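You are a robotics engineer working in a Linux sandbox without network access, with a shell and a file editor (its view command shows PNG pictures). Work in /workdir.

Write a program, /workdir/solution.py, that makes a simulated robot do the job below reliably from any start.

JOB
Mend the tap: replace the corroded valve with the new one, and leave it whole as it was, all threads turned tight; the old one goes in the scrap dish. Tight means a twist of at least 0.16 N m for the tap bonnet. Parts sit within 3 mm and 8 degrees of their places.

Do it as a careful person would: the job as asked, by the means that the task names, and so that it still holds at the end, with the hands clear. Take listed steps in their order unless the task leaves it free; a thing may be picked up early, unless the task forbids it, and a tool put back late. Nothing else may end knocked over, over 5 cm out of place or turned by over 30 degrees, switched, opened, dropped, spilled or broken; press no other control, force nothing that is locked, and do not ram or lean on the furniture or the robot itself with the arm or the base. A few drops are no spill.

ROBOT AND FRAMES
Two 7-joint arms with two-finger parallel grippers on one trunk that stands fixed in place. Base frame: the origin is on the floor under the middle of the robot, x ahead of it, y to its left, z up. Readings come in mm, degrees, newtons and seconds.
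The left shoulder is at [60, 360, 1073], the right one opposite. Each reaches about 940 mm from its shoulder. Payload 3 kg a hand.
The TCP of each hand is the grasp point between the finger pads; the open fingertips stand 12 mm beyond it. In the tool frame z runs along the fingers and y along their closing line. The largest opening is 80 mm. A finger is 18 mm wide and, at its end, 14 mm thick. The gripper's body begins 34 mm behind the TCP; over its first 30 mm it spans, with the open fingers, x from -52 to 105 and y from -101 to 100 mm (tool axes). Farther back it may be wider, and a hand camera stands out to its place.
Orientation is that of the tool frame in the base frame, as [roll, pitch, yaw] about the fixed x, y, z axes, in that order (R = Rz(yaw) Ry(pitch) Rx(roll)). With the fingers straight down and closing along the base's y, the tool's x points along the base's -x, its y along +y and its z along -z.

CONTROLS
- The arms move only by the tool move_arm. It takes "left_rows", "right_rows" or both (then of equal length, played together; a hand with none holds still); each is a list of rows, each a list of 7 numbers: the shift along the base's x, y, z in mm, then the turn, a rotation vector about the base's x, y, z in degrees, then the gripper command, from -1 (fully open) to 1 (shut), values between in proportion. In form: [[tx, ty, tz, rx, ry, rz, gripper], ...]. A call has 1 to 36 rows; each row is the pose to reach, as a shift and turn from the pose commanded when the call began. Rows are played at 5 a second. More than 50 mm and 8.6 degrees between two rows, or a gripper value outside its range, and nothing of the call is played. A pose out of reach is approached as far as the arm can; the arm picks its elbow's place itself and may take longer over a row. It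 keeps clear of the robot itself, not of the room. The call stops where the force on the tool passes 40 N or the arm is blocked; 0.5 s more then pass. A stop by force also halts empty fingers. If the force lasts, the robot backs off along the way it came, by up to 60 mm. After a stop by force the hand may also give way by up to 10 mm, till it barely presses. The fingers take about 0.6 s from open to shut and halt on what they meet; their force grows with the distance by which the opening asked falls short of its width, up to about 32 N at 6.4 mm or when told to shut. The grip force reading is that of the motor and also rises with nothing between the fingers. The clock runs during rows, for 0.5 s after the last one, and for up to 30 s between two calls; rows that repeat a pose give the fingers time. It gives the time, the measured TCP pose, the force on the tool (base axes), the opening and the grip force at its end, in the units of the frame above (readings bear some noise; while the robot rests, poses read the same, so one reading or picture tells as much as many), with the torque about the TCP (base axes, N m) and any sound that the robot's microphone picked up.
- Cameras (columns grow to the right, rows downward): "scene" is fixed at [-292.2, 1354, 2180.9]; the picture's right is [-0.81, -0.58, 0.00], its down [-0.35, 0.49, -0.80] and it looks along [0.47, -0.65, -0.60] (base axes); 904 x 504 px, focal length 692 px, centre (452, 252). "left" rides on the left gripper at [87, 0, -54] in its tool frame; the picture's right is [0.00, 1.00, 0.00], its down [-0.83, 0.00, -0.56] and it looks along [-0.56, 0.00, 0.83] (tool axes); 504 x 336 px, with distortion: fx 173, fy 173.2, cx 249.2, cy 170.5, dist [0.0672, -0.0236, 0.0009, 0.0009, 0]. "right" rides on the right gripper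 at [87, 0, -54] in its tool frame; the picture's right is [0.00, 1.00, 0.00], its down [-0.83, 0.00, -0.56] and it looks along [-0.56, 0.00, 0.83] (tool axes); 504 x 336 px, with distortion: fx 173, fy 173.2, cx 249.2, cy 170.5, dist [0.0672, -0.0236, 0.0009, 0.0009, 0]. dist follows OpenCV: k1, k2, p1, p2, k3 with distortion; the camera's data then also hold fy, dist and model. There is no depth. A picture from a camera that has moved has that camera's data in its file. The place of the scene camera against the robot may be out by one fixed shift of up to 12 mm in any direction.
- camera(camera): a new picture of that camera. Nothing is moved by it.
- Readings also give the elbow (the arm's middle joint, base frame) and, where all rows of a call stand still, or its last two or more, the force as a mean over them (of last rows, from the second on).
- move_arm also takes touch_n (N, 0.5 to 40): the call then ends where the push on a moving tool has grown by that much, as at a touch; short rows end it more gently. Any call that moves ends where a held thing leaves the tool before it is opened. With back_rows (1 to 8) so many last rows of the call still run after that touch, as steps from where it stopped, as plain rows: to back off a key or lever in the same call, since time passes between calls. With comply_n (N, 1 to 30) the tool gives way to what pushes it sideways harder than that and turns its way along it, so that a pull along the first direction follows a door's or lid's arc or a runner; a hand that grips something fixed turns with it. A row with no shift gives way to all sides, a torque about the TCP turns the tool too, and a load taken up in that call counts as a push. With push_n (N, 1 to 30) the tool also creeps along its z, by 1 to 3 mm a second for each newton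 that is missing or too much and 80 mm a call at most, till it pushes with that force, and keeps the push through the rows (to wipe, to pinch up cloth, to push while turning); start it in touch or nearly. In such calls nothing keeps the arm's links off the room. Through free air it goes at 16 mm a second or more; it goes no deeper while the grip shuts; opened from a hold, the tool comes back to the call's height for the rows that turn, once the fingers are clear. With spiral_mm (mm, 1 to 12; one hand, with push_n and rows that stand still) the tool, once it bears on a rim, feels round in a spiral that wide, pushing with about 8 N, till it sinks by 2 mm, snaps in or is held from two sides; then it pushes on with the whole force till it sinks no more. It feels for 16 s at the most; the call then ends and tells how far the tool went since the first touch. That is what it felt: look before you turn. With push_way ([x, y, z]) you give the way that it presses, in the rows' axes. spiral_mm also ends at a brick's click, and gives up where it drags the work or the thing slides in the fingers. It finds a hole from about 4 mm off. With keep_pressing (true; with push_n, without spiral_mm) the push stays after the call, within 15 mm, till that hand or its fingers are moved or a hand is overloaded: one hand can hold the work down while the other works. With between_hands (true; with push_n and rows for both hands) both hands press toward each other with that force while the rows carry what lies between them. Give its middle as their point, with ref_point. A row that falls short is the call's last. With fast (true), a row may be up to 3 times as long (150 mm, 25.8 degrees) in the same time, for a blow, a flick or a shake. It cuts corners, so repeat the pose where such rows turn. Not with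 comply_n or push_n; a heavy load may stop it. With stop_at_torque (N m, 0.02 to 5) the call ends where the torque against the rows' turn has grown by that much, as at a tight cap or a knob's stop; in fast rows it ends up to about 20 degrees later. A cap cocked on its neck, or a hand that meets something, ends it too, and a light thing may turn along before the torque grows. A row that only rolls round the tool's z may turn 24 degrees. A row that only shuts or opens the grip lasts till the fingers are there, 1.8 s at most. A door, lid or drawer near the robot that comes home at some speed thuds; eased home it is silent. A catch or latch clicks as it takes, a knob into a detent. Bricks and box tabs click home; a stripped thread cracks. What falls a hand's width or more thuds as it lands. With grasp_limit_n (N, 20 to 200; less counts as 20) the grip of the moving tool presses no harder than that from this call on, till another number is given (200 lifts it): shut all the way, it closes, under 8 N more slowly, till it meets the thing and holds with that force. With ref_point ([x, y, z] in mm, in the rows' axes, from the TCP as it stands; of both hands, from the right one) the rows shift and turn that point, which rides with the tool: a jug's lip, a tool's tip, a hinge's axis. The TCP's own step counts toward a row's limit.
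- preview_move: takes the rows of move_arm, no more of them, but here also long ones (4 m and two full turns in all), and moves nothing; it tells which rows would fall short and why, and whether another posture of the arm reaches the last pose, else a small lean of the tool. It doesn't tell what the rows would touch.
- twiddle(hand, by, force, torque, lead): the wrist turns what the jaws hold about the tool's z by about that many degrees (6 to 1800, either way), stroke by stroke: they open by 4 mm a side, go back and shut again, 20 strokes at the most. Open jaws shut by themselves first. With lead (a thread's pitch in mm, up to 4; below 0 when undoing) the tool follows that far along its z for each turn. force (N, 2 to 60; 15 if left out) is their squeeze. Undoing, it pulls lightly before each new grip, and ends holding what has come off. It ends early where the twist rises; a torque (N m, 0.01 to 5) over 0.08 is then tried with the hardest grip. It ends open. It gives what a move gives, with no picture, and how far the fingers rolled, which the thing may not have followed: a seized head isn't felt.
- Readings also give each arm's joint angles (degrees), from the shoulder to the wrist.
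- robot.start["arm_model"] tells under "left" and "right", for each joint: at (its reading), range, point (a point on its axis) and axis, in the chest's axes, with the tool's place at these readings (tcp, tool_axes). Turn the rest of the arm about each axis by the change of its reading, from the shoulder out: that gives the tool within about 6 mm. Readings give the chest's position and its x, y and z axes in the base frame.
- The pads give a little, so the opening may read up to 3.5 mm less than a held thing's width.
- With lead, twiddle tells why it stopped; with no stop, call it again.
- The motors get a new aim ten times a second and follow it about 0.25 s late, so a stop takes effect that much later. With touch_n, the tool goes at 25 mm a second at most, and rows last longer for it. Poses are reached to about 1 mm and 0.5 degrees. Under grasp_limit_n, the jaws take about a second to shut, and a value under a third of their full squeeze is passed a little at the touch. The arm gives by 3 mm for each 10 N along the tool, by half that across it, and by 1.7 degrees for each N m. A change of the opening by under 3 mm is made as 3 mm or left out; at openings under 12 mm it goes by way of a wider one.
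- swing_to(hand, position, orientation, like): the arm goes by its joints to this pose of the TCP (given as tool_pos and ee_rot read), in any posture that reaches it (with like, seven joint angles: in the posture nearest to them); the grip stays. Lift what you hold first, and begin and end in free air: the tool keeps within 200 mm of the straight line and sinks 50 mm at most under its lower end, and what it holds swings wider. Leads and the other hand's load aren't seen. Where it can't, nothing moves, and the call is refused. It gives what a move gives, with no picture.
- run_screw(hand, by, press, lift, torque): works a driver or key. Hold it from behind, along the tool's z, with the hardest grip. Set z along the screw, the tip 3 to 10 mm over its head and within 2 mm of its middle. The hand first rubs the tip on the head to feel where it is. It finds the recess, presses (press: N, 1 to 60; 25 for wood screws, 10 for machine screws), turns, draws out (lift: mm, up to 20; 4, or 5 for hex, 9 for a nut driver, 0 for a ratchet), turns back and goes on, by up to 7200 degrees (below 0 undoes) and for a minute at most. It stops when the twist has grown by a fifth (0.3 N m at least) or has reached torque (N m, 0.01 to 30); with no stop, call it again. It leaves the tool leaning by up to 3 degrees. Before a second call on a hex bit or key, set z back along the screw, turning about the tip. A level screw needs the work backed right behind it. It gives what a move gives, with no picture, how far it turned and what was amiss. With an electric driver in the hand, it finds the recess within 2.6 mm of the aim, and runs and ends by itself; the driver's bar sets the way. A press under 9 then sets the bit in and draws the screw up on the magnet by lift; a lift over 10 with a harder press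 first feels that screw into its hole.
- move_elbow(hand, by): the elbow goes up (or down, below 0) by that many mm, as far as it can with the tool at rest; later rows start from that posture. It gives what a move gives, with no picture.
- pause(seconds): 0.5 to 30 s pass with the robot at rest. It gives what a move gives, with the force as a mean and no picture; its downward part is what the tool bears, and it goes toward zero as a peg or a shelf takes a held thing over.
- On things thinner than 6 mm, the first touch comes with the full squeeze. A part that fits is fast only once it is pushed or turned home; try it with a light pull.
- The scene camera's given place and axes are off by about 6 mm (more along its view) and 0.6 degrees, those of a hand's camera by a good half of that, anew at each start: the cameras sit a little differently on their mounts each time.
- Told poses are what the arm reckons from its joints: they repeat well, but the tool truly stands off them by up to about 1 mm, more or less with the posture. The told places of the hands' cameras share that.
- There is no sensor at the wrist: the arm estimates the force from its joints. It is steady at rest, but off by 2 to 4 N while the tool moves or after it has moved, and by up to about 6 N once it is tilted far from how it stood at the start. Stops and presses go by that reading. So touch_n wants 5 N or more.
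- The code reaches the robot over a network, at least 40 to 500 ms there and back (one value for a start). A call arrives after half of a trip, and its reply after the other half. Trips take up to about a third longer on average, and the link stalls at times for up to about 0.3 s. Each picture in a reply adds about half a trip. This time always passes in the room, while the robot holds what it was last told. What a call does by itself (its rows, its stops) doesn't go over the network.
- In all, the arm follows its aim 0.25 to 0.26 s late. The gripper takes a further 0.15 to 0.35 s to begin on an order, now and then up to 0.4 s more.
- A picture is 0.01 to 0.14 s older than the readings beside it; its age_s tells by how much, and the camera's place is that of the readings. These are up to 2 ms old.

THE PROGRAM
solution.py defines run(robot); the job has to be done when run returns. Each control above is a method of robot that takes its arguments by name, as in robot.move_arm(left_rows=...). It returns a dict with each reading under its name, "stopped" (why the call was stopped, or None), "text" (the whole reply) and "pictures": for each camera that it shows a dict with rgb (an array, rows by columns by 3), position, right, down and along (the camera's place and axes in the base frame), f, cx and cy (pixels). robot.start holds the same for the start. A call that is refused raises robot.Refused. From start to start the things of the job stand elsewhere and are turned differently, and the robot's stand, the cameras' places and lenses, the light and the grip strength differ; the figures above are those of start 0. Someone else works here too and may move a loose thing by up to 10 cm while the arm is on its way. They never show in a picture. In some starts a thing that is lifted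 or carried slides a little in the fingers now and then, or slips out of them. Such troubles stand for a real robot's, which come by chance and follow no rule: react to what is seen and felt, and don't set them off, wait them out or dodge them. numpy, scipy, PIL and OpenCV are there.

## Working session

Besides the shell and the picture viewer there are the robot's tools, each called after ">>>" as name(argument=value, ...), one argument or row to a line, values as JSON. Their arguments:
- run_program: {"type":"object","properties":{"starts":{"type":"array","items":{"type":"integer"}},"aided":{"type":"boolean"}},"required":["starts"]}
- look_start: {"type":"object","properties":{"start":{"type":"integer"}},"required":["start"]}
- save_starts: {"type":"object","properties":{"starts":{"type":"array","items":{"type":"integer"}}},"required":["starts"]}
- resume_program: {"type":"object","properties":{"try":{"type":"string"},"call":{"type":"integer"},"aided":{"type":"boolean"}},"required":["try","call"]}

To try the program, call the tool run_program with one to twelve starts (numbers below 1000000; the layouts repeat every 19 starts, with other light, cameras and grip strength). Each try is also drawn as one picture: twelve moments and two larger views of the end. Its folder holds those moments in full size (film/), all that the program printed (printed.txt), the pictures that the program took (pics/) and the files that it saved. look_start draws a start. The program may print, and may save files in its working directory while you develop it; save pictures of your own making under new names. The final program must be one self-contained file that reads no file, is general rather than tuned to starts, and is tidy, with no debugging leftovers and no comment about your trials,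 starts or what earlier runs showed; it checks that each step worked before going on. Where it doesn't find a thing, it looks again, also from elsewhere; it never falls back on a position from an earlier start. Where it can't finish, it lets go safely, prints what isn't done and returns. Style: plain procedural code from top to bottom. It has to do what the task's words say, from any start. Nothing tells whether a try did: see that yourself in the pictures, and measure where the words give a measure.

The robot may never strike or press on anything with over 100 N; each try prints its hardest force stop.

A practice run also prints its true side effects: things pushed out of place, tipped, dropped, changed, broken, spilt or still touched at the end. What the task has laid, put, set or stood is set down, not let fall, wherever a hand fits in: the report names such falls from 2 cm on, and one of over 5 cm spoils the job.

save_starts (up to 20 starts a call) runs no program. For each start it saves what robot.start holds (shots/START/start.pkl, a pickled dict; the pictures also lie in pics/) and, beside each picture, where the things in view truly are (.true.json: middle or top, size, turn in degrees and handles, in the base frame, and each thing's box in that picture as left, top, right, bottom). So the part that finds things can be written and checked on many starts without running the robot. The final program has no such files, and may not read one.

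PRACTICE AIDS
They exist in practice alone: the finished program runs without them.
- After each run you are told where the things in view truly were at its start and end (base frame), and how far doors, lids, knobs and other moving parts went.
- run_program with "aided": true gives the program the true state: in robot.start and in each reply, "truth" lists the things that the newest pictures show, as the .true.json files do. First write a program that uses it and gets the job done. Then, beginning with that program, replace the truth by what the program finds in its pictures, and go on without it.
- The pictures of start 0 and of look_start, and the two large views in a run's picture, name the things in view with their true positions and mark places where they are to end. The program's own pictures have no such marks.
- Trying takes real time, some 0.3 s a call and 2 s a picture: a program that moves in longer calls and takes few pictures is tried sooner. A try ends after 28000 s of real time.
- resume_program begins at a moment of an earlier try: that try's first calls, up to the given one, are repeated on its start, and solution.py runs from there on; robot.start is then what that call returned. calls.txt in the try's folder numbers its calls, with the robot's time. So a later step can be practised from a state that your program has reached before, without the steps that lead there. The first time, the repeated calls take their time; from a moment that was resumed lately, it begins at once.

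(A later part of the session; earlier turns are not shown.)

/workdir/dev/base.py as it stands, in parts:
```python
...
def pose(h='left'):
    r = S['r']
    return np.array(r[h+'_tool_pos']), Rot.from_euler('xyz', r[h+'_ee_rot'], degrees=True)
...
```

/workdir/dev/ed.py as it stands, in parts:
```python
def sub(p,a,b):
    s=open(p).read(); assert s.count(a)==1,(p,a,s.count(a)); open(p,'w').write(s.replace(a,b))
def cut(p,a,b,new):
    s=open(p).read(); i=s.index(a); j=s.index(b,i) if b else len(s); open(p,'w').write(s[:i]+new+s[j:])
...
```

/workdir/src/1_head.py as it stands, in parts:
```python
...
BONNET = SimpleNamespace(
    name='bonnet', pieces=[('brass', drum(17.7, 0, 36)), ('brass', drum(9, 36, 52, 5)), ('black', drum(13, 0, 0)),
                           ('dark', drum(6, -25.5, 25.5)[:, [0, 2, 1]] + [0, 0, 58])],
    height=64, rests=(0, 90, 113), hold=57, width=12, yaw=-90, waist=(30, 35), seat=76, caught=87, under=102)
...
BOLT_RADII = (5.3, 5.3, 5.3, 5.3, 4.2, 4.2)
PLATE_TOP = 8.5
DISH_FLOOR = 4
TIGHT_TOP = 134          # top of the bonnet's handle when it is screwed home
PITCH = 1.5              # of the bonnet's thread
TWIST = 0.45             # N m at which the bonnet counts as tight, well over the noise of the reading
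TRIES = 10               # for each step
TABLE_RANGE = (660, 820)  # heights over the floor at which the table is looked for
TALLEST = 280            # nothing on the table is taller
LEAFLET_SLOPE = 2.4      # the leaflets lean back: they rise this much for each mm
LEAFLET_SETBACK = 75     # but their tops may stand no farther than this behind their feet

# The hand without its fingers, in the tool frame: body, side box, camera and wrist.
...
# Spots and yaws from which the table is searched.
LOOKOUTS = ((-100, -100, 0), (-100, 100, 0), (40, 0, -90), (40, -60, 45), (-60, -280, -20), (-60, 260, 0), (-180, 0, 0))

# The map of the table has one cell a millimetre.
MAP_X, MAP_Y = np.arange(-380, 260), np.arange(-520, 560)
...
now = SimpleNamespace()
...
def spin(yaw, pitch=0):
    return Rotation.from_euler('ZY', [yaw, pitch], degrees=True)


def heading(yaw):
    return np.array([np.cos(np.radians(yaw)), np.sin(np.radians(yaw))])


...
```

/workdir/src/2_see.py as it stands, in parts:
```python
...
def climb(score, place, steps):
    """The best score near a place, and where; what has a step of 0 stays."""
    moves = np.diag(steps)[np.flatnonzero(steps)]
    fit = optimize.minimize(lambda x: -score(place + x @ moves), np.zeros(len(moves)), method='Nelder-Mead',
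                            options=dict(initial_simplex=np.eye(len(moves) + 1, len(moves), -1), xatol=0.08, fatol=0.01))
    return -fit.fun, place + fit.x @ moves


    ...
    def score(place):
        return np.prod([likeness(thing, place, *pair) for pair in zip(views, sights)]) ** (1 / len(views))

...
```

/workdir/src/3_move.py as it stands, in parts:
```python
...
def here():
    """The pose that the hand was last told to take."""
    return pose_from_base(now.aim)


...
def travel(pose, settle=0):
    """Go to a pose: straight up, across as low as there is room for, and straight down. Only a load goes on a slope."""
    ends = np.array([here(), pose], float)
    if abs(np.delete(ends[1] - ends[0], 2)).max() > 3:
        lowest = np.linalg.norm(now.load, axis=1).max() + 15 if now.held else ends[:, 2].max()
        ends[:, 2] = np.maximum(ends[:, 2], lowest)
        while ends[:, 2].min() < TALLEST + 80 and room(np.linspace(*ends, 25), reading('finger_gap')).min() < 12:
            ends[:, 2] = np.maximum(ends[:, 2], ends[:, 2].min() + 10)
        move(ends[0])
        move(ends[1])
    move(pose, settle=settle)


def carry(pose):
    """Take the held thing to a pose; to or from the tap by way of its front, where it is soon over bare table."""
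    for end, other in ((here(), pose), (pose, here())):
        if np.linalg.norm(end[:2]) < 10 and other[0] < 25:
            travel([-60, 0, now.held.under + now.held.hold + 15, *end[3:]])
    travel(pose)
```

```bash
cd /workdir && sed -n 1,330p src/4_job.py
```

```text
# ---------------------------------------------------------------- finding

def look_over(xy, height, yaw):
    """Take a view of a spot from about this height and yaw; None if the hand can't get there."""
    options = box((0, 40, 80, 120), (0, 40, 80, 160), (0, -30, 30, -60, 60), (0, 20))
    plans = [[[*xy - back * heading(yaw + aside), height + up, yaw + aside, tilt]] for back, up, aside, tilt in options]
    best, spare = choose(plans, abs(options) @ [0.04, 0.04, 0.08, 0.1], now.gap)
    if spare < 0:
        return None
    travel(plans[best][0], settle=2)
    return top_view(picture())


def notice_moves(view, but):
    """Follow the other things that someone has moved."""
    for thing in THINGS:
        if thing is not but and thing.place is not None:
            quality, place = find(thing, [view])
            if quality > 0.75 and 30 < np.linalg.norm(place[:2] - thing.place[:2]) < 130:
                thing.place[:2] = place[:2]


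def locate(thing):
    """Look at a thing where it should be, or else search the table, until views from two sides agree on its place."""
    if not now.held:
        jaws(80)
    fallen = thing.fell_at is not None
    last = thing.fell_at if thing.place is None else thing.place[:2]
    lookouts = [(*last, yaw) for yaw in (-90, 0, 60)] if last is not None else []
    lookouts += LOOKOUTS
    sides = itertools.cycle(np.roll((15, -55, 60, -20, -100), -len(now.tried)))
    views, enough = [], 0.75 if thing is DISH else 0.55
    for _ in range(30):
        guess, thing.place = thing.place, None
        if guess is not None:
            view = look_over(guess[:2], 150 if thing is DISH else guess[2] + thing.height / 2 + 75, next(sides))
        elif lookouts:
            x, y, yaw = lookouts.pop(0)
            view = look_over(np.array([x, y]), 190, yaw)
        else:
            break
        quality, place = find(thing, [view], fallen) if view else (0, None)
        if quality < enough:
            views = []
            continue
        thing.place = place
        notice_moves(view, thing)
        if views:
            quality, place = find(thing, [view, views[-1]], fallen)
            if quality > enough:
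                thing.place = place
                return place
        if guess is not None:
            views.append(view)
    raise Stuck(f'the {thing.name} is not to be found')


def feel_top(pose, highest, lowest, gap=0):
    """The height at which the fingertips meet what is under a pose, or None if they meet nothing."""
    travel(raised(pose, highest + FINGERTIPS + 5 - pose[2]))
    jaws(gap)
    touched = lower(lowest + FINGERTIPS)
    top = measured()[2] - FINGERTIPS
    move(raised(here(), 8))
    return top if touched else None


def over_seat(thing):
    """How far a part stands over its seat on the tap, or None if it isn't there."""
    top = thing.seat + thing.height
    felt = feel_top(np.zeros(5), top + (12 if thing is BONNET else 22), top - 6, 14 if thing is BUSH else 0)
    return None if felt is None else felt - top


def find_tap():
    """Set the frame to the tap, by pictures and then by a touch on its handle; give the pictures."""
    now.frame, now.mount = np.zeros(4), np.zeros(6)
    move(raised(here(), max(1080 - here()[2], 0)))
    taken, stands = now.robot.start['pictures']['left'], list(STANDS)
    while not spot_tap(taken):
        if not stands:
            raise Stuck('the tap is not to be found')
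        move([*stands.pop(0), 1080, 0, -20], settle=2)
        taken = picture()
    pictures = []
    for pose in ([-60, 0, 340, 0, -20], [0, 0, 240, 0, 0], [0, 0, 170, 45, 0], [0, 0, 170, 0, 0], [0, 0, 170, -90, 0]):
        move(pose, settle=3)
        pictures.append(picture())
        count = calibrate(pictures)
    if count < 10:
        raise Stuck('the tap is not seen well enough')
    move([0, 0, 170, -90, 0])
    jaws(0)
    if not lower(TIGHT_TOP):
        raise Stuck('the handle is not felt where it is seen')
    now.frame[2] += measured()[2] - FINGERTIPS - TIGHT_TOP
    move(raised(here(), 15))
    calibrate(pictures, felt=True)
    return pictures


def survey():
    """Find the tap, the table round it, the dish and the new valve."""
    views = [top_view(taken) for taken in find_tap()]
    map_table(views)
    for thing in (DISH, NEW_VALVE):
        quality, place = max((find(thing, [view]) for view in views), key=lambda fit: fit[0])
        thing.place = place if quality > 0.75 else locate(thing)


# ---------------------------------------------------------------- handling

def opening_for(thing, width):
    return 70 if thing is BONNET else min(width + 22, 80)


def shut_at(pose, opening):
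    """Come down to a pose with open jaws and shut them; tell the width of what they hold."""
    jaws(opening)
    if np.linalg.norm((here() - pose)[:3]) > 6:
        travel(raised(pose, 35))
        if lower(pose[2], 4):
            if measured()[2] > pose[2] + 12:
                raise Mishap('the fingers met something on their way down')
            pose = raised(pose, max(measured()[2] + 1.5 - pose[2], 0))
    move(pose, settle=1)
    return jaws(0) + 0.5


def grip(thing, pose, width):
    if abs(shut_at(pose, opening_for(thing, width)) - width) > 3:
        raise Mishap(f'the jaws did not close on the {thing.name}')


def centre(thing, first, last):
    """Grip a standing part from two sides in turn, which brings it onto the hand's axis."""
    grip(thing, first, 52 if thing is BONNET else thing.width)
    grip(thing, last, thing.width)


def comes_loose():
    """Whether what the jaws hold follows a light pull."""
    before = measured()[2]
    return not move(raised(here(), 8), 2, touch_n=12) and measured()[2] > before + 3


def let_go(thing):
    jaws(opening_for(thing, reading('finger_gap')))
    move(raised(here(), 30))


def pose_over(spot, ground, yaw, tilt):
    """The pose at which the held thing rests on a spot."""
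    points = now.load @ attitude([0, 0, 0, yaw, tilt]).as_matrix().T
    return [*spot - points[:, :2].mean(0), ground - points[:, 2].min(), yaw, tilt]


def set_down(pose):
    """Carry the held thing to a pose, lower it until it rests, and let go."""
    thing = now.held
    carry(raised(pose, 35))
    middle = attitude(pose).apply(now.load.mean(0))[:2] + pose[:2]
    if not lower(pose[2] - 25):
        raise Mishap(f'the {thing.name} did not come to rest')
    thing.place, thing.fell_at = np.array([*middle, thing.height / 2, pose[3] + 90, 0]), None
    let_go(thing)


def spot_costs(thing, spots):
    """How badly spots suit a thing: far from the tap, near the table's edge, near other things or behind the dish."""
    def crowding(points, spot, space):
        return np.maximum(space - np.linalg.norm(points - spot[:2], axis=1), 0) / 20

    others = [other.place for other in THINGS if other is not thing and other.place is not None] + [(0, -60), (0, 60)]
    costs = sum(crowding(spots, other, 250 if thing is BONNET else 160) for other in others)
    if DISH.place is not None:
        costs += crowding(spots / 2, DISH.place, 160)
    return costs + np.linalg.norm(spots, axis=1) / 60 + np.maximum(130 - inland(spots), 0) / 8


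def put_aside(way=0):
    """Set the held thing down where the hand can turn over it; if it will lie, with its foot about this way."""
    thing = now.held
    x, y, z = attitude([0, 0, 0, 0, now.level]).apply(now.foot)
    wish = thing.yaw if abs(z) > 0.8 else way - np.degrees(np.arctan2(y, x))
    options = box(range(-220, 61, 25), range(-335, 341, 25), range(-180, 91, 30))
    options = options[inland(options[:, :2]) > 45]
    rests = {yaw: pose_over(np.zeros(2), 0, yaw, now.level) for yaw in set(options[:, 2])}
    plans = [[np.add(rests[yaw], [x, y, 0, 0, 0]), *([x, y, thing.hold, turn, 0] for turn in (-90, -45, 0))]
             for x, y, yaw in options]
    costs = spot_costs(thing, options[:, :2]) + abs((options[:, 2] - wish + 180) % 360 - 180) / 15
    best, spare = choose(plans, costs, 70, [thing])
    if spare < -20:
        raise Stuck(f'there is no free spot for the {thing.name}')
    set_down(plans[best][0])


def grasps(thing):
    """The ways to take a thing as it lies: place on its axis, width, yaw, skew, tilt that would right it, cost."""
    yaw, pitch = thing.place[3:]
    if pitch < 25:
        yaws = (yaw + 90, yaw - 90) if thing is BONNET else range(0, 360, 15)
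        return [(thing.hold + up - 9, thing.width, other, 0, 0, up / 2) for up in (0, 3, 7) for other in yaws]
    if pitch > 155:
        return [(*thing.waist, other, 0, swing, 0) for other in range(0, 360, 30) for swing in (-90, 90)]
    return [grasp for skew in (0, -15, 15, -30, 30, -45, 45) for side in (-1, 1)
            for grasp in ((*thing.waist, yaw + 90 - 90 * side, skew, side * pitch, abs(skew) / 3),
                          (thing.height / 2, thing.height, yaw + 90 * side, skew / 3, 0, 4 + abs(skew) / 3))]


def plan_pick(thing, grasp, tilt, slack, aside):
    """Work out a grasp with this tilt, slack in the opening and shift along the fingers' width."""
    along, width, yaw, skew, swing, cost = grasp
    yaw = (yaw + skew + 225) % 360 - 225
    point = thing.place[:3] + spin(*thing.place[3:]).apply([0, 0, along - thing.height / 2]) + [*aside * heading(yaw), 0]
    tilt = np.clip(tilt, *tilt_range(max(point[2] + 3, 15)))
    fingers = attitude([0, 0, 0, yaw, tilt]).apply([0, 0, 1])
    tips = -FINGERTIPS * fingers[2] + FINGER_WIDTH / 2 * np.hypot(*fingers[:2])
    x, y, z = point - 6 * fingers
    z = max(z, max(corners_of(thing, thing.place)[:, 2].min(), 0) + tips + 1)
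    done = np.clip(tilt + swing, *tilt_range(along + 2)) - tilt
    rights = swing and abs(swing - done) < 22 and thing is not OLD_VALVE
    cost += abs(swing - done) / 10 if rights else 14 + abs(tilt) / 10
    cost += abs(yaw + 20) / 60 - slack / 2 + 1.5 * abs(aside)
    cost += sum(5 + 5 * (abs(tried[4] - tilt) < 15) for tried in now.tried if abs(tried[3] - yaw) < 25)
    opening = min(width + slack + FINGER_WIDTH * np.tan(np.radians(abs(skew))), 80)
    return SimpleNamespace(pose=[x, y, z, yaw, tilt], width=width, opening=opening, swing=done * rights, cost=cost)


def pick_up(thing):
    """Take a thing from where there is room for the hand, if it can be so as to stand it up."""
    options = itertools.product(grasps(thing), (0, 10, -10, 20, -20, 40, -35, -55), (22, 10), (0, -4, 4))
    picks = [plan_pick(thing, *option) for option in options]
    best, spare = choose([[pick.pose] for pick in picks], [pick.cost for pick in picks],
                         [pick.opening for pick in picks], [thing])
    now.tried.append(here() if best is None else picks[best].pose)
    if spare < -40:
        raise Mishap(f'the hand cannot get at the {thing.name}')
    pick = picks[best]
    width = shut_at(pick.pose, pick.opening)
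    if width < 4:
        raise Mishap(f'the jaws did not close on the {thing.name}')
    if width > pick.width + 2 and in_dish(thing.place, 20):
        raise Mishap(f'the jaws may have caught the dish with the {thing.name}')
    hold(thing, thing.place, pick.swing if abs(width - pick.width) < 3 else 0)
    if not comes_loose():
        thing.fell_at = here()[:2]
        let_go(thing)
        raise Mishap(f'the {thing.name} does not come loose')
    now.tried.clear()


def feel_bush(pose):
    """Tell the pitch of the bush by touch, since pictures hardly show on which end it stands."""
    top = feel_top(pose, 28, BUSH.height - 6)
    if top is None:
        raise Mishap('the guide bush is not felt where it is seen')
    if top > BUSH.height + 2.5:
        return 90
    return 180 * (shut_at(raised(pose, 5), 46) < 20)


def undo_thread(height):
    """Turn the gripped bonnet back by half turns until it gives to a light pull, and hold it."""
    for _ in range(14):
        if comes_loose():
            now.stack = BONNET.under
            return hold(BONNET, [0, 0, here()[2] - BONNET.hold + BONNET.height / 2, here()[3] + 90, 0])
        move(raised(here(), height - here()[2]))
        grip(BONNET, [0, 0, height, -135, 0], BONNET.width)
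        move([0, 0, height, 45, 0])
        height = min(height + PITCH / 2, BONNET.seat + BONNET.hold)
    raise Stuck('the bonnet does not come off')


def take_from_tap(thing):
    """Take hold of a part if it is felt on the tap; tell whether it was."""
    rise = over_seat(thing) if thing.place is None else None
    if rise is not None and thing is BONNET:
        # A bonnet that has dropped onto the neck comes off only after it is turned in a little and back.
        height = thing.seat + thing.hold + rise
        shut_at([0, 0, height, 50, 0], opening_for(thing, thing.width))
        move([0, 0, height, 15, 0])
        move([0, 0, height, 55, 0])
        undo_thread(height)
    elif rise is not None:
        grip(thing, [0, 0, thing.seat + thing.hold + rise, 0, 0], thing.width)
        hold(thing, [0, 0, thing.seat + thing.height / 2 + rise, 0, 0])
    now.stack = thing.under
    return rise is not None


def fetch(thing):
    """Take a part off the table, upright and on the hand's axis; move it first if it lies badly for that."""
    for way in (0, 0, -45, 45) * 3:
        if now.held:
            put_aside(way)
        place = locate(thing)
        lasts = place[3] + np.arange(-450, 360, 180) if thing is BONNET else np.arange(-180, 91, 15)
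        options = box(lasts, (-90, 90))
        plans = [[[*place[:2], thing.hold, yaw, 0] for yaw in np.linspace(last + by, last, 7)] for last, by in options]
        costs = abs(options[:, 0] - thing.yaw) / 30 + abs(options.sum(1) + 45) / 90
        best, spare = choose(plans, costs, opening_for(thing, thing.width), [thing])
        free = spare > 5 and corners_of(thing, place)[:, 2].min() < 3
        if free and thing is BUSH:
            place[4] = feel_bush(plans[best][0])
        if free and place[4] < 25:
            centre(thing, plans[best][0], plans[best][-1])
            return hold(thing, place)
        pick_up(thing)
    raise Stuck(f'the {thing.name} cannot be taken straight')


def put_in(thing):
    """Lower the held part onto the tap, feeling round where it catches, and let go."""
    for offset in [np.zeros(2)] + [1.2 * heading(thing.yaw + way) for way in (180, 0, 240, 60, 120, 300)]:
        move(raised(here(), 4))
        move([*offset, *here()[2:]], settle=3)
        lower(thing.seat + thing.hold - 5, 2)
        if measured()[2] - thing.hold < thing.seat + 4:
            break
    if measured()[2] - thing.hold > thing.caught:
        raise Mishap(f'the {thing.name} did not go in')
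    let_go(thing)


# ---------------------------------------------------------------- the job
```

```bash
cd /workdir && sed -n 330,700p src/4_job.py
```

```text
def unscrew_bonnet():
    """Undo the tight bonnet; the jaws draw the hand onto the middle of its handle, which tells the tap's axis."""
    height = TIGHT_TOP - BONNET.height + BONNET.hold
    grip(BONNET, [0, 0, height, -90, 0], BONNET.width)
    x = measured()[0]
    move([0, 0, height, 0, 0], settle=3)
    now.frame[:3] = to_base([x, measured()[1], 0])
    move([0, 0, height, 45, 0])
    undo_thread(height + PITCH * 135 / 360)


def clear_away(thing):
    """Stand a part of the tap on the table."""
    if not now.held and not take_from_tap(thing):
        locate(thing)
        pick_up(thing)
    put_aside()


def scrap_old_valve():
    """Set the corroded valve in the dish, and see that it is there. If it fell in, try to set it down anew."""
    locate(DISH)
    if not now.held and not take_from_tap(OLD_VALVE):
        if in_dish(locate(OLD_VALVE)) and (OLD_VALVE.fell_at is None or len(now.tried) > 2):
            return now.tried.clear()
        pick_up(OLD_VALVE)
    options = box((0, -20, 20), (0, -12, 12), range(-90, 31, 15), (0, 10, 20, 30))
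    plans = [[pose_over(DISH.place[:2] + spin(DISH.place[3]).apply([x, y, 0])[:2], DISH_FLOOR, yaw, tilt)]
             for x, y, yaw, tilt in options]
    best, spare = choose(plans, abs(options - [0, 0, -20, 0]) @ [0.1, 0.15, 0.02, 0.2], 30)
    if spare < -40:
        put_aside()
        raise Mishap('the scrap dish is out of reach')
    set_down(plans[best][0])
    locate(DISH)
    if not in_dish(locate(OLD_VALVE)):
        raise Mishap('the corroded valve is not in the dish')


def fit(thing):
    """Put a part from the table onto the tap, and see that it is down on its seat."""
    rise = None if now.held or thing.place is not None else over_seat(thing)
    if rise is None:
        fetch(thing)
        carry([0, 0, thing.under + thing.hold + 15, thing.yaw, 0])
        put_in(thing)
        rise = over_seat(thing)
    for slack in (1.2, 2.5, 2.5):
        if rise is None:
            thing.fell_at = np.zeros(2)
            raise Mishap(f'the {thing.name} is not on the tap')
        if rise < slack:
            now.stack = max(now.stack, thing.seat + thing.height)
            return
        height = thing.seat + thing.hold + rise
        centre(thing, [0, 0, height, -90 - thing.yaw, 0], [0, 0, height, thing.yaw, 0])
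        put_in(thing)
        rise = over_seat(thing)
    take_from_tap(thing)
    raise Mishap(f'the {thing.name} does not go down to its seat')


def screw_down_bonnet():
    """Turn the bonnet until it stands firm against two more twists, and check that it is down."""
    thread = (BONNET.seat + BONNET.height - TIGHT_TOP) / PITCH * 360
    firm = 0
    for _ in range(22):
        yaw = (BONNET.yaw - now.turned + 120) % 180 - 120
        height = BONNET.seat + BONNET.hold - PITCH * min(now.turned + 90, thread) / 360
        if shut_at([0, 0, height, yaw, 0], opening_for(BONNET, BONNET.width)) < BONNET.width - 3:
            raise Mishap('the jaws did not close on the bonnet')
        flat = min(reading('finger_gap'), BONNET.width + 0.5)
        end = yaw - 8 if firm else -135
        brisk = np.clip(thread - 50 - now.turned, 0, yaw - end)
        met = (move([0, 0, height, yaw - brisk, 0], stop_at_torque=TWIST)
               or move([0, 0, height, end, 0], turn=2, stop_at_torque=TWIST))

        # A handle that doesn't follow the hand pries the jaws apart.
        pried = np.degrees(np.arctan2(max(reading('finger_gap') - flat, 0), FINGER_WIDTH))
        stroke = yaw - here()[3] - pried
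        now.turned += stroke
        firm = 1 + firm * (stroke < 4) if met or pried > 3 else 0
        if firm > 2:
            let_go(BONNET)
            top = feel_top(np.zeros(5), now.stack, TIGHT_TOP - 6)
            if top is not None and top < TIGHT_TOP + 1.5:
                return
    raise Stuck('the bonnet does not come tight')


def attempt(step, *arguments):
    """Do a step; after a mishap, draw back and do it again from how things then are."""
    for tries in range(TRIES):
        try:
            if tries:
                draw_back(30)
            return step(*arguments)
        except Mishap as mishap:
            print(f'Mishap: {mishap}.')
    raise Stuck('too many mishaps')


def draw_back(by):
    if not now.held:
        jaws(min(reading('finger_gap') + 22, 80))
    move(raised(here(), by), settle=3)
    if np.linalg.norm((measured() - here())[:3]) > 1:
        start_from_reading()


def use_hand(hand):
    now.hand, now.gap, now.aim = hand, 80, np.zeros(5)
    start_from_reading()


def park_right_hand():
    use_hand('right')
    move(raised(here(), max(1100 - here()[2], 0)))
    move([380, -480, 1150, 0, 0])
    use_hand('left')


def run(robot):
    now.robot, now.reply, now.held, now.wood = robot, robot.start, None, None
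    now.frame, now.mount, now.stack = np.zeros(4), np.zeros(6), TIGHT_TOP
    now.floor, now.tried, now.turned = np.zeros((len(MAP_X), len(MAP_Y)), bool), [], 0
    for thing in THINGS:
        thing.place = thing.fell_at = None
    steps = [('make room for the left arm', park_right_hand),
             ('find the tap, the dish and the new valve', survey),
             ('unscrew the bonnet', unscrew_bonnet),
             ('take off the bonnet', clear_away, BONNET),
             ('take out the guide bush', clear_away, BUSH),
             ('put the corroded valve in the dish', scrap_old_valve),
             ('put in the new valve', fit, NEW_VALVE),
             ('put back the guide bush', fit, BUSH),
             ('put on the bonnet', fit, BONNET),
             ('screw the bonnet tight', screw_down_bonnet)]
    try:
        while steps:
            attempt(*steps[0][1:])
            steps.pop(0)
        print('The tap is mended.')
    except (Stuck, robot.Refused) as trouble:
        print(f'Stopped: {trouble}. Not done: {"; ".join(step[0] for step in steps)}.')
    with contextlib.suppress(Stuck, robot.Refused):
        if now.held:
            put_aside()
    with contextlib.suppress(Stuck, robot.Refused):
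        if now.held:
            lower(0)
            let_go(now.held)
        draw_back(100)
```

```bash
cd /workdir && cp -r src dev/src_v5 && cat build.sh && cat dev/ed.py && awk 'length>120 {print FILENAME": "FNR": "length}' src/*.py && cat dev/tail.py && cat dev/stress.py && ls runs | tail -5
```

```text
#!/bin/sh
cd /workdir; cat src/[0-9]_*.py > solution.py
[ -n "$1" ] && cat dev/tail.py >> solution.py
[ -n "$2" ] && cat dev/$2.py >> solution.py
python -c "import solution" && wc -l solution.py
def sub(p,a,b):
    s=open(p).read(); assert s.count(a)==1,(p,a,s.count(a)); open(p,'w').write(s.replace(a,b))
def cut(p,a,b,new):
    s=open(p).read(); i=s.index(a); j=s.index(b,i) if b else len(s); open(p,'w').write(s[:i]+new+s[j:])
H,S,M,J=['/workdir/src/'+n for n in('1_head.py','2_see.py','3_move.py','4_job.py')]
src/2_see.py: 239: 121
src/4_job.py: 217: 121


# ================================================================ development only
import sys as _sys, pickle as _pickle, traceback as _tb, time as _time
_LOG, _TRACE, _DEPTH = [], [], [0]
def _s(v):
    if isinstance(v, SimpleNamespace): return getattr(v, 'name', 'view')
    if isinstance(v, (float, np.floating)): return '%.2f' % v
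    if isinstance(v, np.ndarray): return '[' + ' '.join('%.1f' % x for x in v.ravel()[:10]) + ']' if v.size <= 40 else 'arr'
    if isinstance(v, (list, tuple)): return '(' + ' '.join(map(_s, v)) + ')' if len(v) < 8 else 'list%d' % len(v)
    if isinstance(v, dict): return 'dict'
    return getattr(v, '__name__', str(v))
def _t(text): _TRACE.append('%6.1f %s%s' % (now.reply['time'] if hasattr(now, 'reply') else 0, ' ' * _DEPTH[0], text))
def _wrap(name):
    f = globals()[name]
    def g(*a, **k):
        if name == 'find' and _sys._getframe(1).f_code.co_name == 'notice_moves': return f(*a, **k)
        quiet = name in _QUIET
        if not quiet: _t('> %s %s' % (name, ' '.join(map(_s, a))))
        _DEPTH[0] += 1
        t0 = _time.process_time()
        try:
            r = f(*a, **k)
        except Exception as e:
            _DEPTH[0] -= 1; _t('! %s %r' % (name, e)); raise
        _DEPTH[0] -= 1
        if quiet or r is not None: _t('< %s %s = %s (%.1fs)' % (name, ' '.join(map(_s, a)) if quiet else '', _s(r), _time.process_time() - t0))
        return r
    g.__name__ = name
    globals()[name] = g
_QUIET = ('find', 'choose', 'spot_tap')
_SKIP = ('plan_pick', 'spot_costs', 'opening_for', 'pose_over', 'grasps', 'notice_moves')
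_FIRST = carry.__code__.co_firstlineno
for _n, _f in list(globals().items()):
    if getattr(_f, '__code__', None) and not _n.startswith('_') and _n != 'run' and _n not in _SKIP and _f.__code__.co_filename == _s.__code__.co_filename and (_n in _QUIET or _f.__code__.co_firstlineno > _FIRST):
        _wrap(_n)
class _Proxy:
    def __init__(self, robot):
        self._r, self.start, self.Refused, self._n = robot, robot.start, robot.Refused, 0
    def __getattr__(self, name):
        def call(**k):
            r = getattr(self._r, name)(**k)
            self._n += 1
            if name == 'camera':
                state = {a: (dict(b) if isinstance(b, dict) else np.copy(b) if isinstance(b, np.ndarray) else b) for a, b in vars(now).items() if a in ('frame', 'mount', 'wood', 'neutral', 'stack', 'gap')}
                state['places'] = {t.name: None if t.place is None else t.place.copy() for t in THINGS}
                _LOG.append(('cam', dict(r, pose=now.reply, state=state, call=self._n)))
                tr = ['%s %s y%d t%d' % (t['name'], _s(from_base(t['centre'])), t['yaw'] - now.frame[3], t['tilt']) for t in r.get('truth') or [] if t['name'] in ('new valve', 'corroded valve', 'guide bush', 'tap bonnet', 'scrap dish') and 'centre' in t]
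                _t('#%d CAM%d %s' % (self._n, sum(t == 'cam' for t, _ in _LOG) - 1, '; '.join(tr)))
            elif name != 'preview_move':
                _LOG.append((name, r))
                old, now.reply = now.reply, r
                extra = [l for l in r['text'].split('\n') if l.strip() and not l.startswith(('left_', 'right_', 'chest', 'time', 'left joints', 'right joints'))]
                rows = k.get(now.hand + '_rows')
                m = measured()
                err = _s(np.array(reading('tool_pos')) - now.aim[:3] - rows[-1][:3]) if rows and not r['stopped'] else ''
                _t('#%d %s e%s g%.1f F%s T%.2f %s %s' % (self._n, _s(m), err, reading('finger_gap'), _s(np.array(reading('wrist_force'))), reading('torque')[2], (r['stopped'] or '')[:60], ' | '.join(extra)[:int(1e3)]))
            elif 'fall short' in r['text']:
                _t('#%d preview %s' % (self._n, r['text'][:150].replace('\n', ' ')))
            return r
        return call
_run = run
def run(robot):
    _LOG.append(('start', robot.start))
    try:
        _run(_Proxy(robot))
    except Exception:
        print(_tb.format_exc()[-900:])
    finally:
        _LOG.append(('maps', {a: getattr(now, a, None) for a in ('wall', 'table', 'floor', 'inland')}))
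        _LOG[-1][1]['inland'] = None if _LOG[-1][1]['inland'] is None else _LOG[-1][1]['inland'].astype(np.float16)
        _pickle.dump(_LOG, open('log.pkl', 'wb'))
        open('trace.txt', 'w').write('\n'.join(_TRACE) + '\n')


# ================================================================ development only: own drops, to test the recovery
_rng = np.random.default_rng()
_move = move
_left = {'new valve': 2, 'guide bush': 2, 'bonnet': 2, 'corroded valve': 2}
def move(pose, *a, **k):
    thing, start = now.held, here()
    way = np.array(pose, float) - start
    if thing and not k and _left[thing.name] and np.linalg.norm(way[:3]) > 20 and _rng.random() < (0.35 if thing.name.endswith('valve') else 0.2):
        _left[thing.name] -= 1
        f = _rng.uniform(0.2, 1)
        _move(start + way * max(f - 25 / np.linalg.norm(way[:3]), 0))
        now.gap, now.held = min(reading('finger_gap') + 16, 80), None
        _t('DROP %s %s' % (thing.name, _s(here())))
        _move(start + way * f, settle=2)
        thing.fell_at = here()[:2]
        raise Mishap('own drop of the ' + thing.name)
    return _move(pose, *a, **k)
032_start2
032_start5
032_start7
032_start8
032_start9
```

```bash
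cd /workdir/dev && python - <<'E'
from ed import *
cut(M,'def carry(pose):',None,'''def carry(pose):
    """Take the held thing to a pose. A small part leaves or nears the tap by its front, over bare table."""
    for end, other in ((here(), pose), (pose, here())):
        if now.held is not BONNET and np.linalg.norm(end[:2]) < 10 and other[0] < 25:
            travel([-60, 0, now.held.under + now.held.hold + 15, *end[3:]])
    travel(pose)
''')
sub(M,"ends[:, 2].min() + 10)","ends[:, 2].min() + 5)")
sub(S,"""    fit = optimize.minimize(lambda x: -score(place + x @ moves), np.zeros(len(moves)), method='Nelder-Mead',
                            options=dict(initial_simplex=np.eye(len(moves) + 1, len(moves), -1), xatol=0.08, fatol=0.01))
""","""    options = dict(initial_simplex=np.eye(len(moves) + 1, len(moves), -1), xatol=0.08, fatol=0.01)
    fit = optimize.minimize(lambda x: -score(place + x @ moves), np.zeros(len(moves)),
                            method='Nelder-Mead', options=options)
""")
sub(J,"""    point = thing.place[:3] + spin(*thing.place[3:]).apply([0, 0, along - thing.height / 2]) + [*aside * heading(yaw), 0]
""","""    point = thing.place[:3] + spin(*thing.place[3:]).apply([0, 0, along - thing.height / 2])
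    point[:2] += aside * heading(yaw)
""")
sub(H,"""PLATE_TOP = 8.5
DISH_FLOOR = 4
TIGHT_TOP = 134          # top of the bonnet's handle when it is screwed home
PITCH = 1.5              # of the bonnet's thread
TWIST = 0.45             # N m at which the bonnet counts as tight, well over the noise of the reading
TRIES = 10               # for each step
TABLE_RANGE = (660, 820)  # heights over the floor at which the table is looked for
TALLEST = 280            # nothing on the table is taller
LEAFLET_SLOPE = 2.4      # the leaflets lean back: they rise this much for each mm
LEAFLET_SETBACK = 75     # but their tops may stand no farther than this behind their feet
""","""PLATE_TOP = 8.5           # height at which a thing rests on the tap's plate
DISH_FLOOR = 4            # height at which a thing rests in the dish
TIGHT_TOP = 134           # top of the bonnet's handle when it is screwed home
PITCH = 1.5               # of the bonnet's thread
TWIST = 0.45              # N m at which the bonnet counts as tight, well over the noise of the reading
TRIES = 10                # for each step
TABLE_RANGE = (660, 820)  # heights over the floor at which the table is looked for
TALLEST = 280             # nothing on the table is taller
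LEAFLET_SLOPE = 2.4       # the leaflets lean back: they rise this much for each mm
LEAFLET_SETBACK = 75      # but their tops may stand no farther than this behind their feet
""")
sub(H,"""LOOKOUTS = ((-100, -100, 0), (-100, 100, 0), (40, 0, -90), (40, -60, 45), (-60, -280, -20), (-60, 260, 0), (-180, 0, 0))
""","""LOOKOUTS = ((-100, -100, 0), (-100, 100, 0), (40, 0, -90), (40, -60, 45),
            (-60, -280, -20), (-60, 260, 0), (-180, 0, 0))
""")
E
cd /workdir && ./build.sh dev && awk 'length>120 {print FILENAME": "FNR": "length}' src/*.py
```

```text
1211 solution.py
```

>>> run_program(
  starts=[200,201,202,203,204,205,206,207,208,209],
)

```text
start 200: the program ran to its end; ended at 613 s after 356 calls; force stops 0; side effects: none; picture: runs/033_start200/film.png
truly, at the start (base frame, mm): new valve middle [733.0, 13.0, 762.0], turned 146.0 degrees; tap bonnet middle [680.0, 190.0, 842.0], turned -90.0 degrees; scrap top [710.0, -80.0, 744.0], turned -90.0 degrees; scrap dish middle [710.0, -80.0, 751.0], turned -90.0 degrees; tap leaflet middle [886.0, 58.0, 873.0], turned -93.0 degrees
truly, at the end (base frame, mm): tap bonnet middle [680.0, 190.0, 842.0], turned -91.0 degrees; corroded valve middle [711.0, -81.0, 766.0], turned -105.0 degrees; scrap top [710.0, -80.0, 744.0], turned -90.0 degrees; tap leaflet middle [886.0, 58.0, 873.0], turned -93.0 degrees; scrap dish middle [710.0, -80.0, 751.0], turned -90.0 degrees; siphon leaflet middle [871.0, 540.0, 873.0], turned 90.0 degrees
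The tap is mended.

start 201: the program ran to its end; ended at 515 s after 332 calls; force stops 0; side effects: none; picture: runs/033_start201/film.png
truly, at the start (base frame, mm): new valve middle [661.0, -2.0, 762.0], turned 179.0 degrees; tap bonnet middle [730.0, 140.0, 842.0], turned -90.0 degrees; scrap top [760.0, -130.0, 744.0], turned -90.0 degrees
truly, at the end (base frame, mm): new valve middle [730.0, 140.0, 820.0], turned -91.0 degrees; guide bush middle [731.0, 140.0, 820.0], turned -92.0 degrees; tap bonnet middle [730.0, 140.0, 842.0], turned -91.0 degrees; corroded valve middle [763.0, -132.0, 766.0], turned -105.0 degrees; scrap top [760.0, -130.0, 744.0], turned -90.0 degrees; tap leaflet middle [932.0, 42.0, 873.0], turned -89.0 degrees; scrap dish middle [760.0, -130.0, 751.0], turned -90.0 degrees; siphon leaflet middle [921.0, 490.0, 873.0], turned 90.0 degrees
The tap is mended.

start 202: the program ran to its end; ended at 537 s after 358 calls; force stops 0; side effects: none; picture: runs/033_start202/film.png
truly, at the start (base frame, mm): new valve middle [636.0, -163.0, 762.0], turned -104.0 degrees; tap bonnet middle [630.0, 90.0, 842.0], turned -90.0 degrees; scrap top [508.0, 5.0, 744.0], turned 125.0 degrees; tap leaflet middle [815.0, -51.0, 873.0], turned -100.0 degrees; scrap dish middle [508.0, 5.0, 751.0], turned 125.0 degrees
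truly, at the end (base frame, mm): new valve middle [630.0, 90.0, 820.0], turned -105.0 degrees; guide bush middle [630.0, 90.0, 820.0], turned -90.0 degrees; tap bonnet middle [630.0, 90.0, 842.0], turned -91.0 degrees; corroded valve middle [509.0, 4.0, 766.0], turned -90.0 degrees; scrap top [508.0, 5.0, 744.0], turned 125.0 degrees; tap leaflet middle [815.0, -51.0, 873.0], turned -100.0 degrees; scrap dish middle [508.0, 5.0, 751.0], turned 125.0 degrees; siphon leaflet middle [821.0, 440.0, 873.0], turned 90.0 degrees; square iron post middle [1020.0, 15.0, 813.0], turned 90.0 degrees
The tap is mended.

start 203: the program ran to its end; ended at 605 s after 375 calls; force stops 0; side effects: none; picture: runs/033_start203/film.png
truly, at the start (base frame, mm): new valve middle [784.0, 18.0, 762.0], turned -134.0 degrees; tap bonnet middle [730.0, 140.0, 842.0], turned -90.0 degrees; scrap top [760.0, -130.0, 744.0], turned -90.0 degrees; scrap dish middle [760.0, -130.0, 751.0], turned -90.0 degrees
truly, at the end (base frame, mm): new valve middle [730.0, 140.0, 820.0], turned -90.0 degrees; guide bush middle [730.0, 140.0, 820.0], turned -91.0 degrees; tap bonnet middle [730.0, 140.0, 842.0], turned -88.0 degrees; corroded valve middle [766.0, -131.0, 766.0], turned -95.0 degrees; scrap top [760.0, -130.0, 744.0], turned -90.0 degrees; tap leaflet middle [932.0, 25.0, 873.0], turned -91.0 degrees; scrap dish middle [760.0, -130.0, 751.0], turned -90.0 degrees; siphon leaflet middle [921.0, 490.0, 873.0], turned 90.0 degrees
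The tap is mended.

start 204: the program ran to its end; ended at 548 s after 333 calls; force stops 0; side effects: none; picture: runs/033_start204/film.png
truly, at the start (base frame, mm): new valve middle [537.0, -85.0, 762.0], turned 64.0 degrees; tap bonnet middle [680.0, 90.0, 842.0], turned -90.0 degrees; scrap top [686.0, -96.0, 744.0], turned 148.0 degrees; scrap dish middle [686.0, -96.0, 751.0], turned 148.0 degrees; tap leaflet middle [881.0, -48.0, 873.0], turned -89.0 degrees
truly, at the end (base frame, mm): new valve middle [680.0, 90.0, 820.0], turned 64.0 degrees; guide bush middle [680.0, 90.0, 820.0], turned -89.0 degrees; tap bonnet middle [680.0, 90.0, 842.0], turned -91.0 degrees; corroded valve middle [686.0, -96.0, 766.0], turned -180.0 degrees; scrap top [687.0, -96.0, 744.0], turned 148.0 degrees; tap leaflet middle [881.0, -48.0, 873.0], turned -89.0 degrees; scrap dish middle [687.0, -96.0, 751.0], turned 148.0 degrees; siphon leaflet middle [871.0, 440.0, 873.0], turned 90.0 degrees
The tap is mended.

start 205: the program ran to its end; ended at 673 s after 396 calls; force stops 0; side effects: none; picture: runs/033_start205/film.png
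truly, at the start (base frame, mm): new valve middle [607.0, -42.0, 762.0], turned 121.0 degrees; tap bonnet middle [680.0, 240.0, 842.0], turned -90.0 degrees; scrap top [710.0, -30.0, 744.0], turned -90.0 degrees; scrap dish middle [710.0, -30.0, 751.0], turned -90.0 degrees
truly, at the end (base frame, mm): new valve middle [680.0, 240.0, 820.0], turned 121.0 degrees; guide bush middle [680.0, 240.0, 820.0], turned -93.0 degrees; tap bonnet middle [680.0, 240.0, 842.0], turned -91.0 degrees; corroded valve middle [709.0, -31.0, 766.0], turned -105.0 degrees; scrap top [710.0, -30.0, 744.0], turned -90.0 degrees; tap leaflet middle [898.0, 91.0, 873.0], turned -91.0 degrees; scrap dish middle [710.0, -30.0, 751.0], turned -90.0 degrees; siphon leaflet middle [871.0, 590.0, 873.0], turned 90.0 degrees
Mishap: the bonnet slipped out of the fingers.
The tap is mended.

start 206: the program ran to its end; ended at 720 s after 411 calls; force stops 0; side effects: none; picture: runs/033_start206/film.png
truly, at the start (base frame, mm): new valve middle [644.0, 26.0, 762.0], turned 169.0 degrees; tap bonnet middle [730.0, 90.0, 842.0], turned -90.0 degrees; scrap top [600.0, -75.0, 744.0], turned 96.0 degrees; scrap dish middle [600.0, -75.0, 751.0], turned 96.0 degrees; tap leaflet middle [911.0, -92.0, 873.0], turned -91.0 degrees; siphon leaflet middle [921.0, 440.0, 873.0], turned 90.0 degrees
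truly, at the end (base frame, mm): new valve middle [730.0, 90.0, 820.0], turned 167.0 degrees; guide bush middle [730.0, 89.0, 820.0], turned -175.0 degrees; tap bonnet middle [730.0, 90.0, 842.0], turned -91.0 degrees; corroded valve middle [600.0, -75.0, 766.0], turned -105.0 degrees; scrap top [600.0, -75.0, 744.0], turned 96.0 degrees; tap leaflet middle [911.0, -92.0, 873.0], turned -91.0 degrees; scrap dish middle [600.0, -75.0, 751.0], turned 96.0 degrees; siphon leaflet middle [921.0, 440.0, 873.0], turned 90.0 degrees; square iron post middle [1120.0, 15.0, 813.0], turned 90.0 degrees
Mishap: the guide bush is not felt where it is seen.
The tap is mended.

start 207: the program ran to its end; ended at 589 s after 357 calls; force stops 0; side effects: none; picture: runs/033_start207/film.png
truly, at the start (base frame, mm): new valve middle [802.0, 59.0, 762.0], turned 56.0 degrees; tap bonnet middle [730.0, 140.0, 842.0], turned -90.0 degrees; scrap top [664.0, -22.0, 744.0], turned 58.0 degrees; scrap dish middle [664.0, -22.0, 751.0], turned 58.0 degrees
truly, at the end (base frame, mm): guide bush middle [730.0, 139.0, 820.0], turned -90.0 degrees; tap bonnet middle [730.0, 140.0, 842.0], turned -91.0 degrees; corroded valve middle [663.0, -22.0, 766.0], turned -90.0 degrees; scrap top [664.0, -22.0, 744.0], turned 58.0 degrees; tap leaflet middle [939.0, 12.0, 873.0], turned -91.0 degrees; scrap dish middle [664.0, -22.0, 751.0], turned 58.0 degrees; siphon leaflet middle [921.0, 490.0, 873.0], turned 90.0 degrees; square iron post middle [1120.0, 65.0, 813.0], turned 90.0 degrees
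The tap is mended.

start 208: the program ran to its end; ended at 583 s after 333 calls; force stops 0; side effects: none; picture: runs/033_start208/film.png
truly, at the start (base frame, mm): new valve middle [569.0, -143.0, 762.0], turned 129.0 degrees; tap bonnet middle [680.0, 90.0, 842.0], turned -90.0 degrees; scrap top [710.0, -180.0, 744.0], turned -90.0 degrees; scrap dish middle [710.0, -180.0, 751.0], turned -90.0 degrees
truly, at the end (base frame, mm): new valve middle [680.0, 90.0, 820.0], turned 130.0 degrees; guide bush middle [680.0, 89.0, 820.0], turned -92.0 degrees; tap bonnet middle [680.0, 90.0, 842.0], turned -91.0 degrees; corroded valve middle [716.0, -181.0, 766.0], turned -105.0 degrees; scrap top [710.0, -181.0, 744.0], turned -90.0 degrees; tap leaflet middle [875.0, -79.0, 873.0], turned -90.0 degrees; scrap dish middle [710.0, -181.0, 751.0], turned -90.0 degrees; siphon leaflet middle [871.0, 440.0, 873.0], turned 90.0 degrees; square iron post middle [1070.0, 15.0, 813.0], turned 90.0 degrees
The tap is mended.

start 209: the program ran to its end; ended at 537 s after 357 calls; force stops 0; side effects: none; picture: runs/033_start209/film.png
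truly, at the start (base frame, mm): new valve middle [651.0, 87.0, 762.0], turned -177.0 degrees; tap bonnet middle [730.0, 140.0, 842.0], turned -90.0 degrees; scrap top [684.0, -100.0, 744.0], turned -83.0 degrees; scrap dish middle [684.0, -100.0, 751.0], turned -83.0 degrees; tap leaflet middle [872.0, 37.0, 873.0], turned -91.0 degrees
truly, at the end (base frame, mm): guide bush middle [730.0, 140.0, 820.0], turned -90.0 degrees; tap bonnet middle [730.0, 140.0, 842.0], turned -91.0 degrees; corroded valve middle [685.0, -101.0, 766.0], turned -105.0 degrees; scrap top [684.0, -100.0, 744.0], turned -83.0 degrees; tap leaflet middle [872.0, 37.0, 873.0], turned -91.0 degrees; scrap dish middle [684.0, -100.0, 751.0], turned -83.0 degrees; siphon leaflet middle [921.0, 490.0, 873.0], turned 90.0 degrees
The tap is mended.
```

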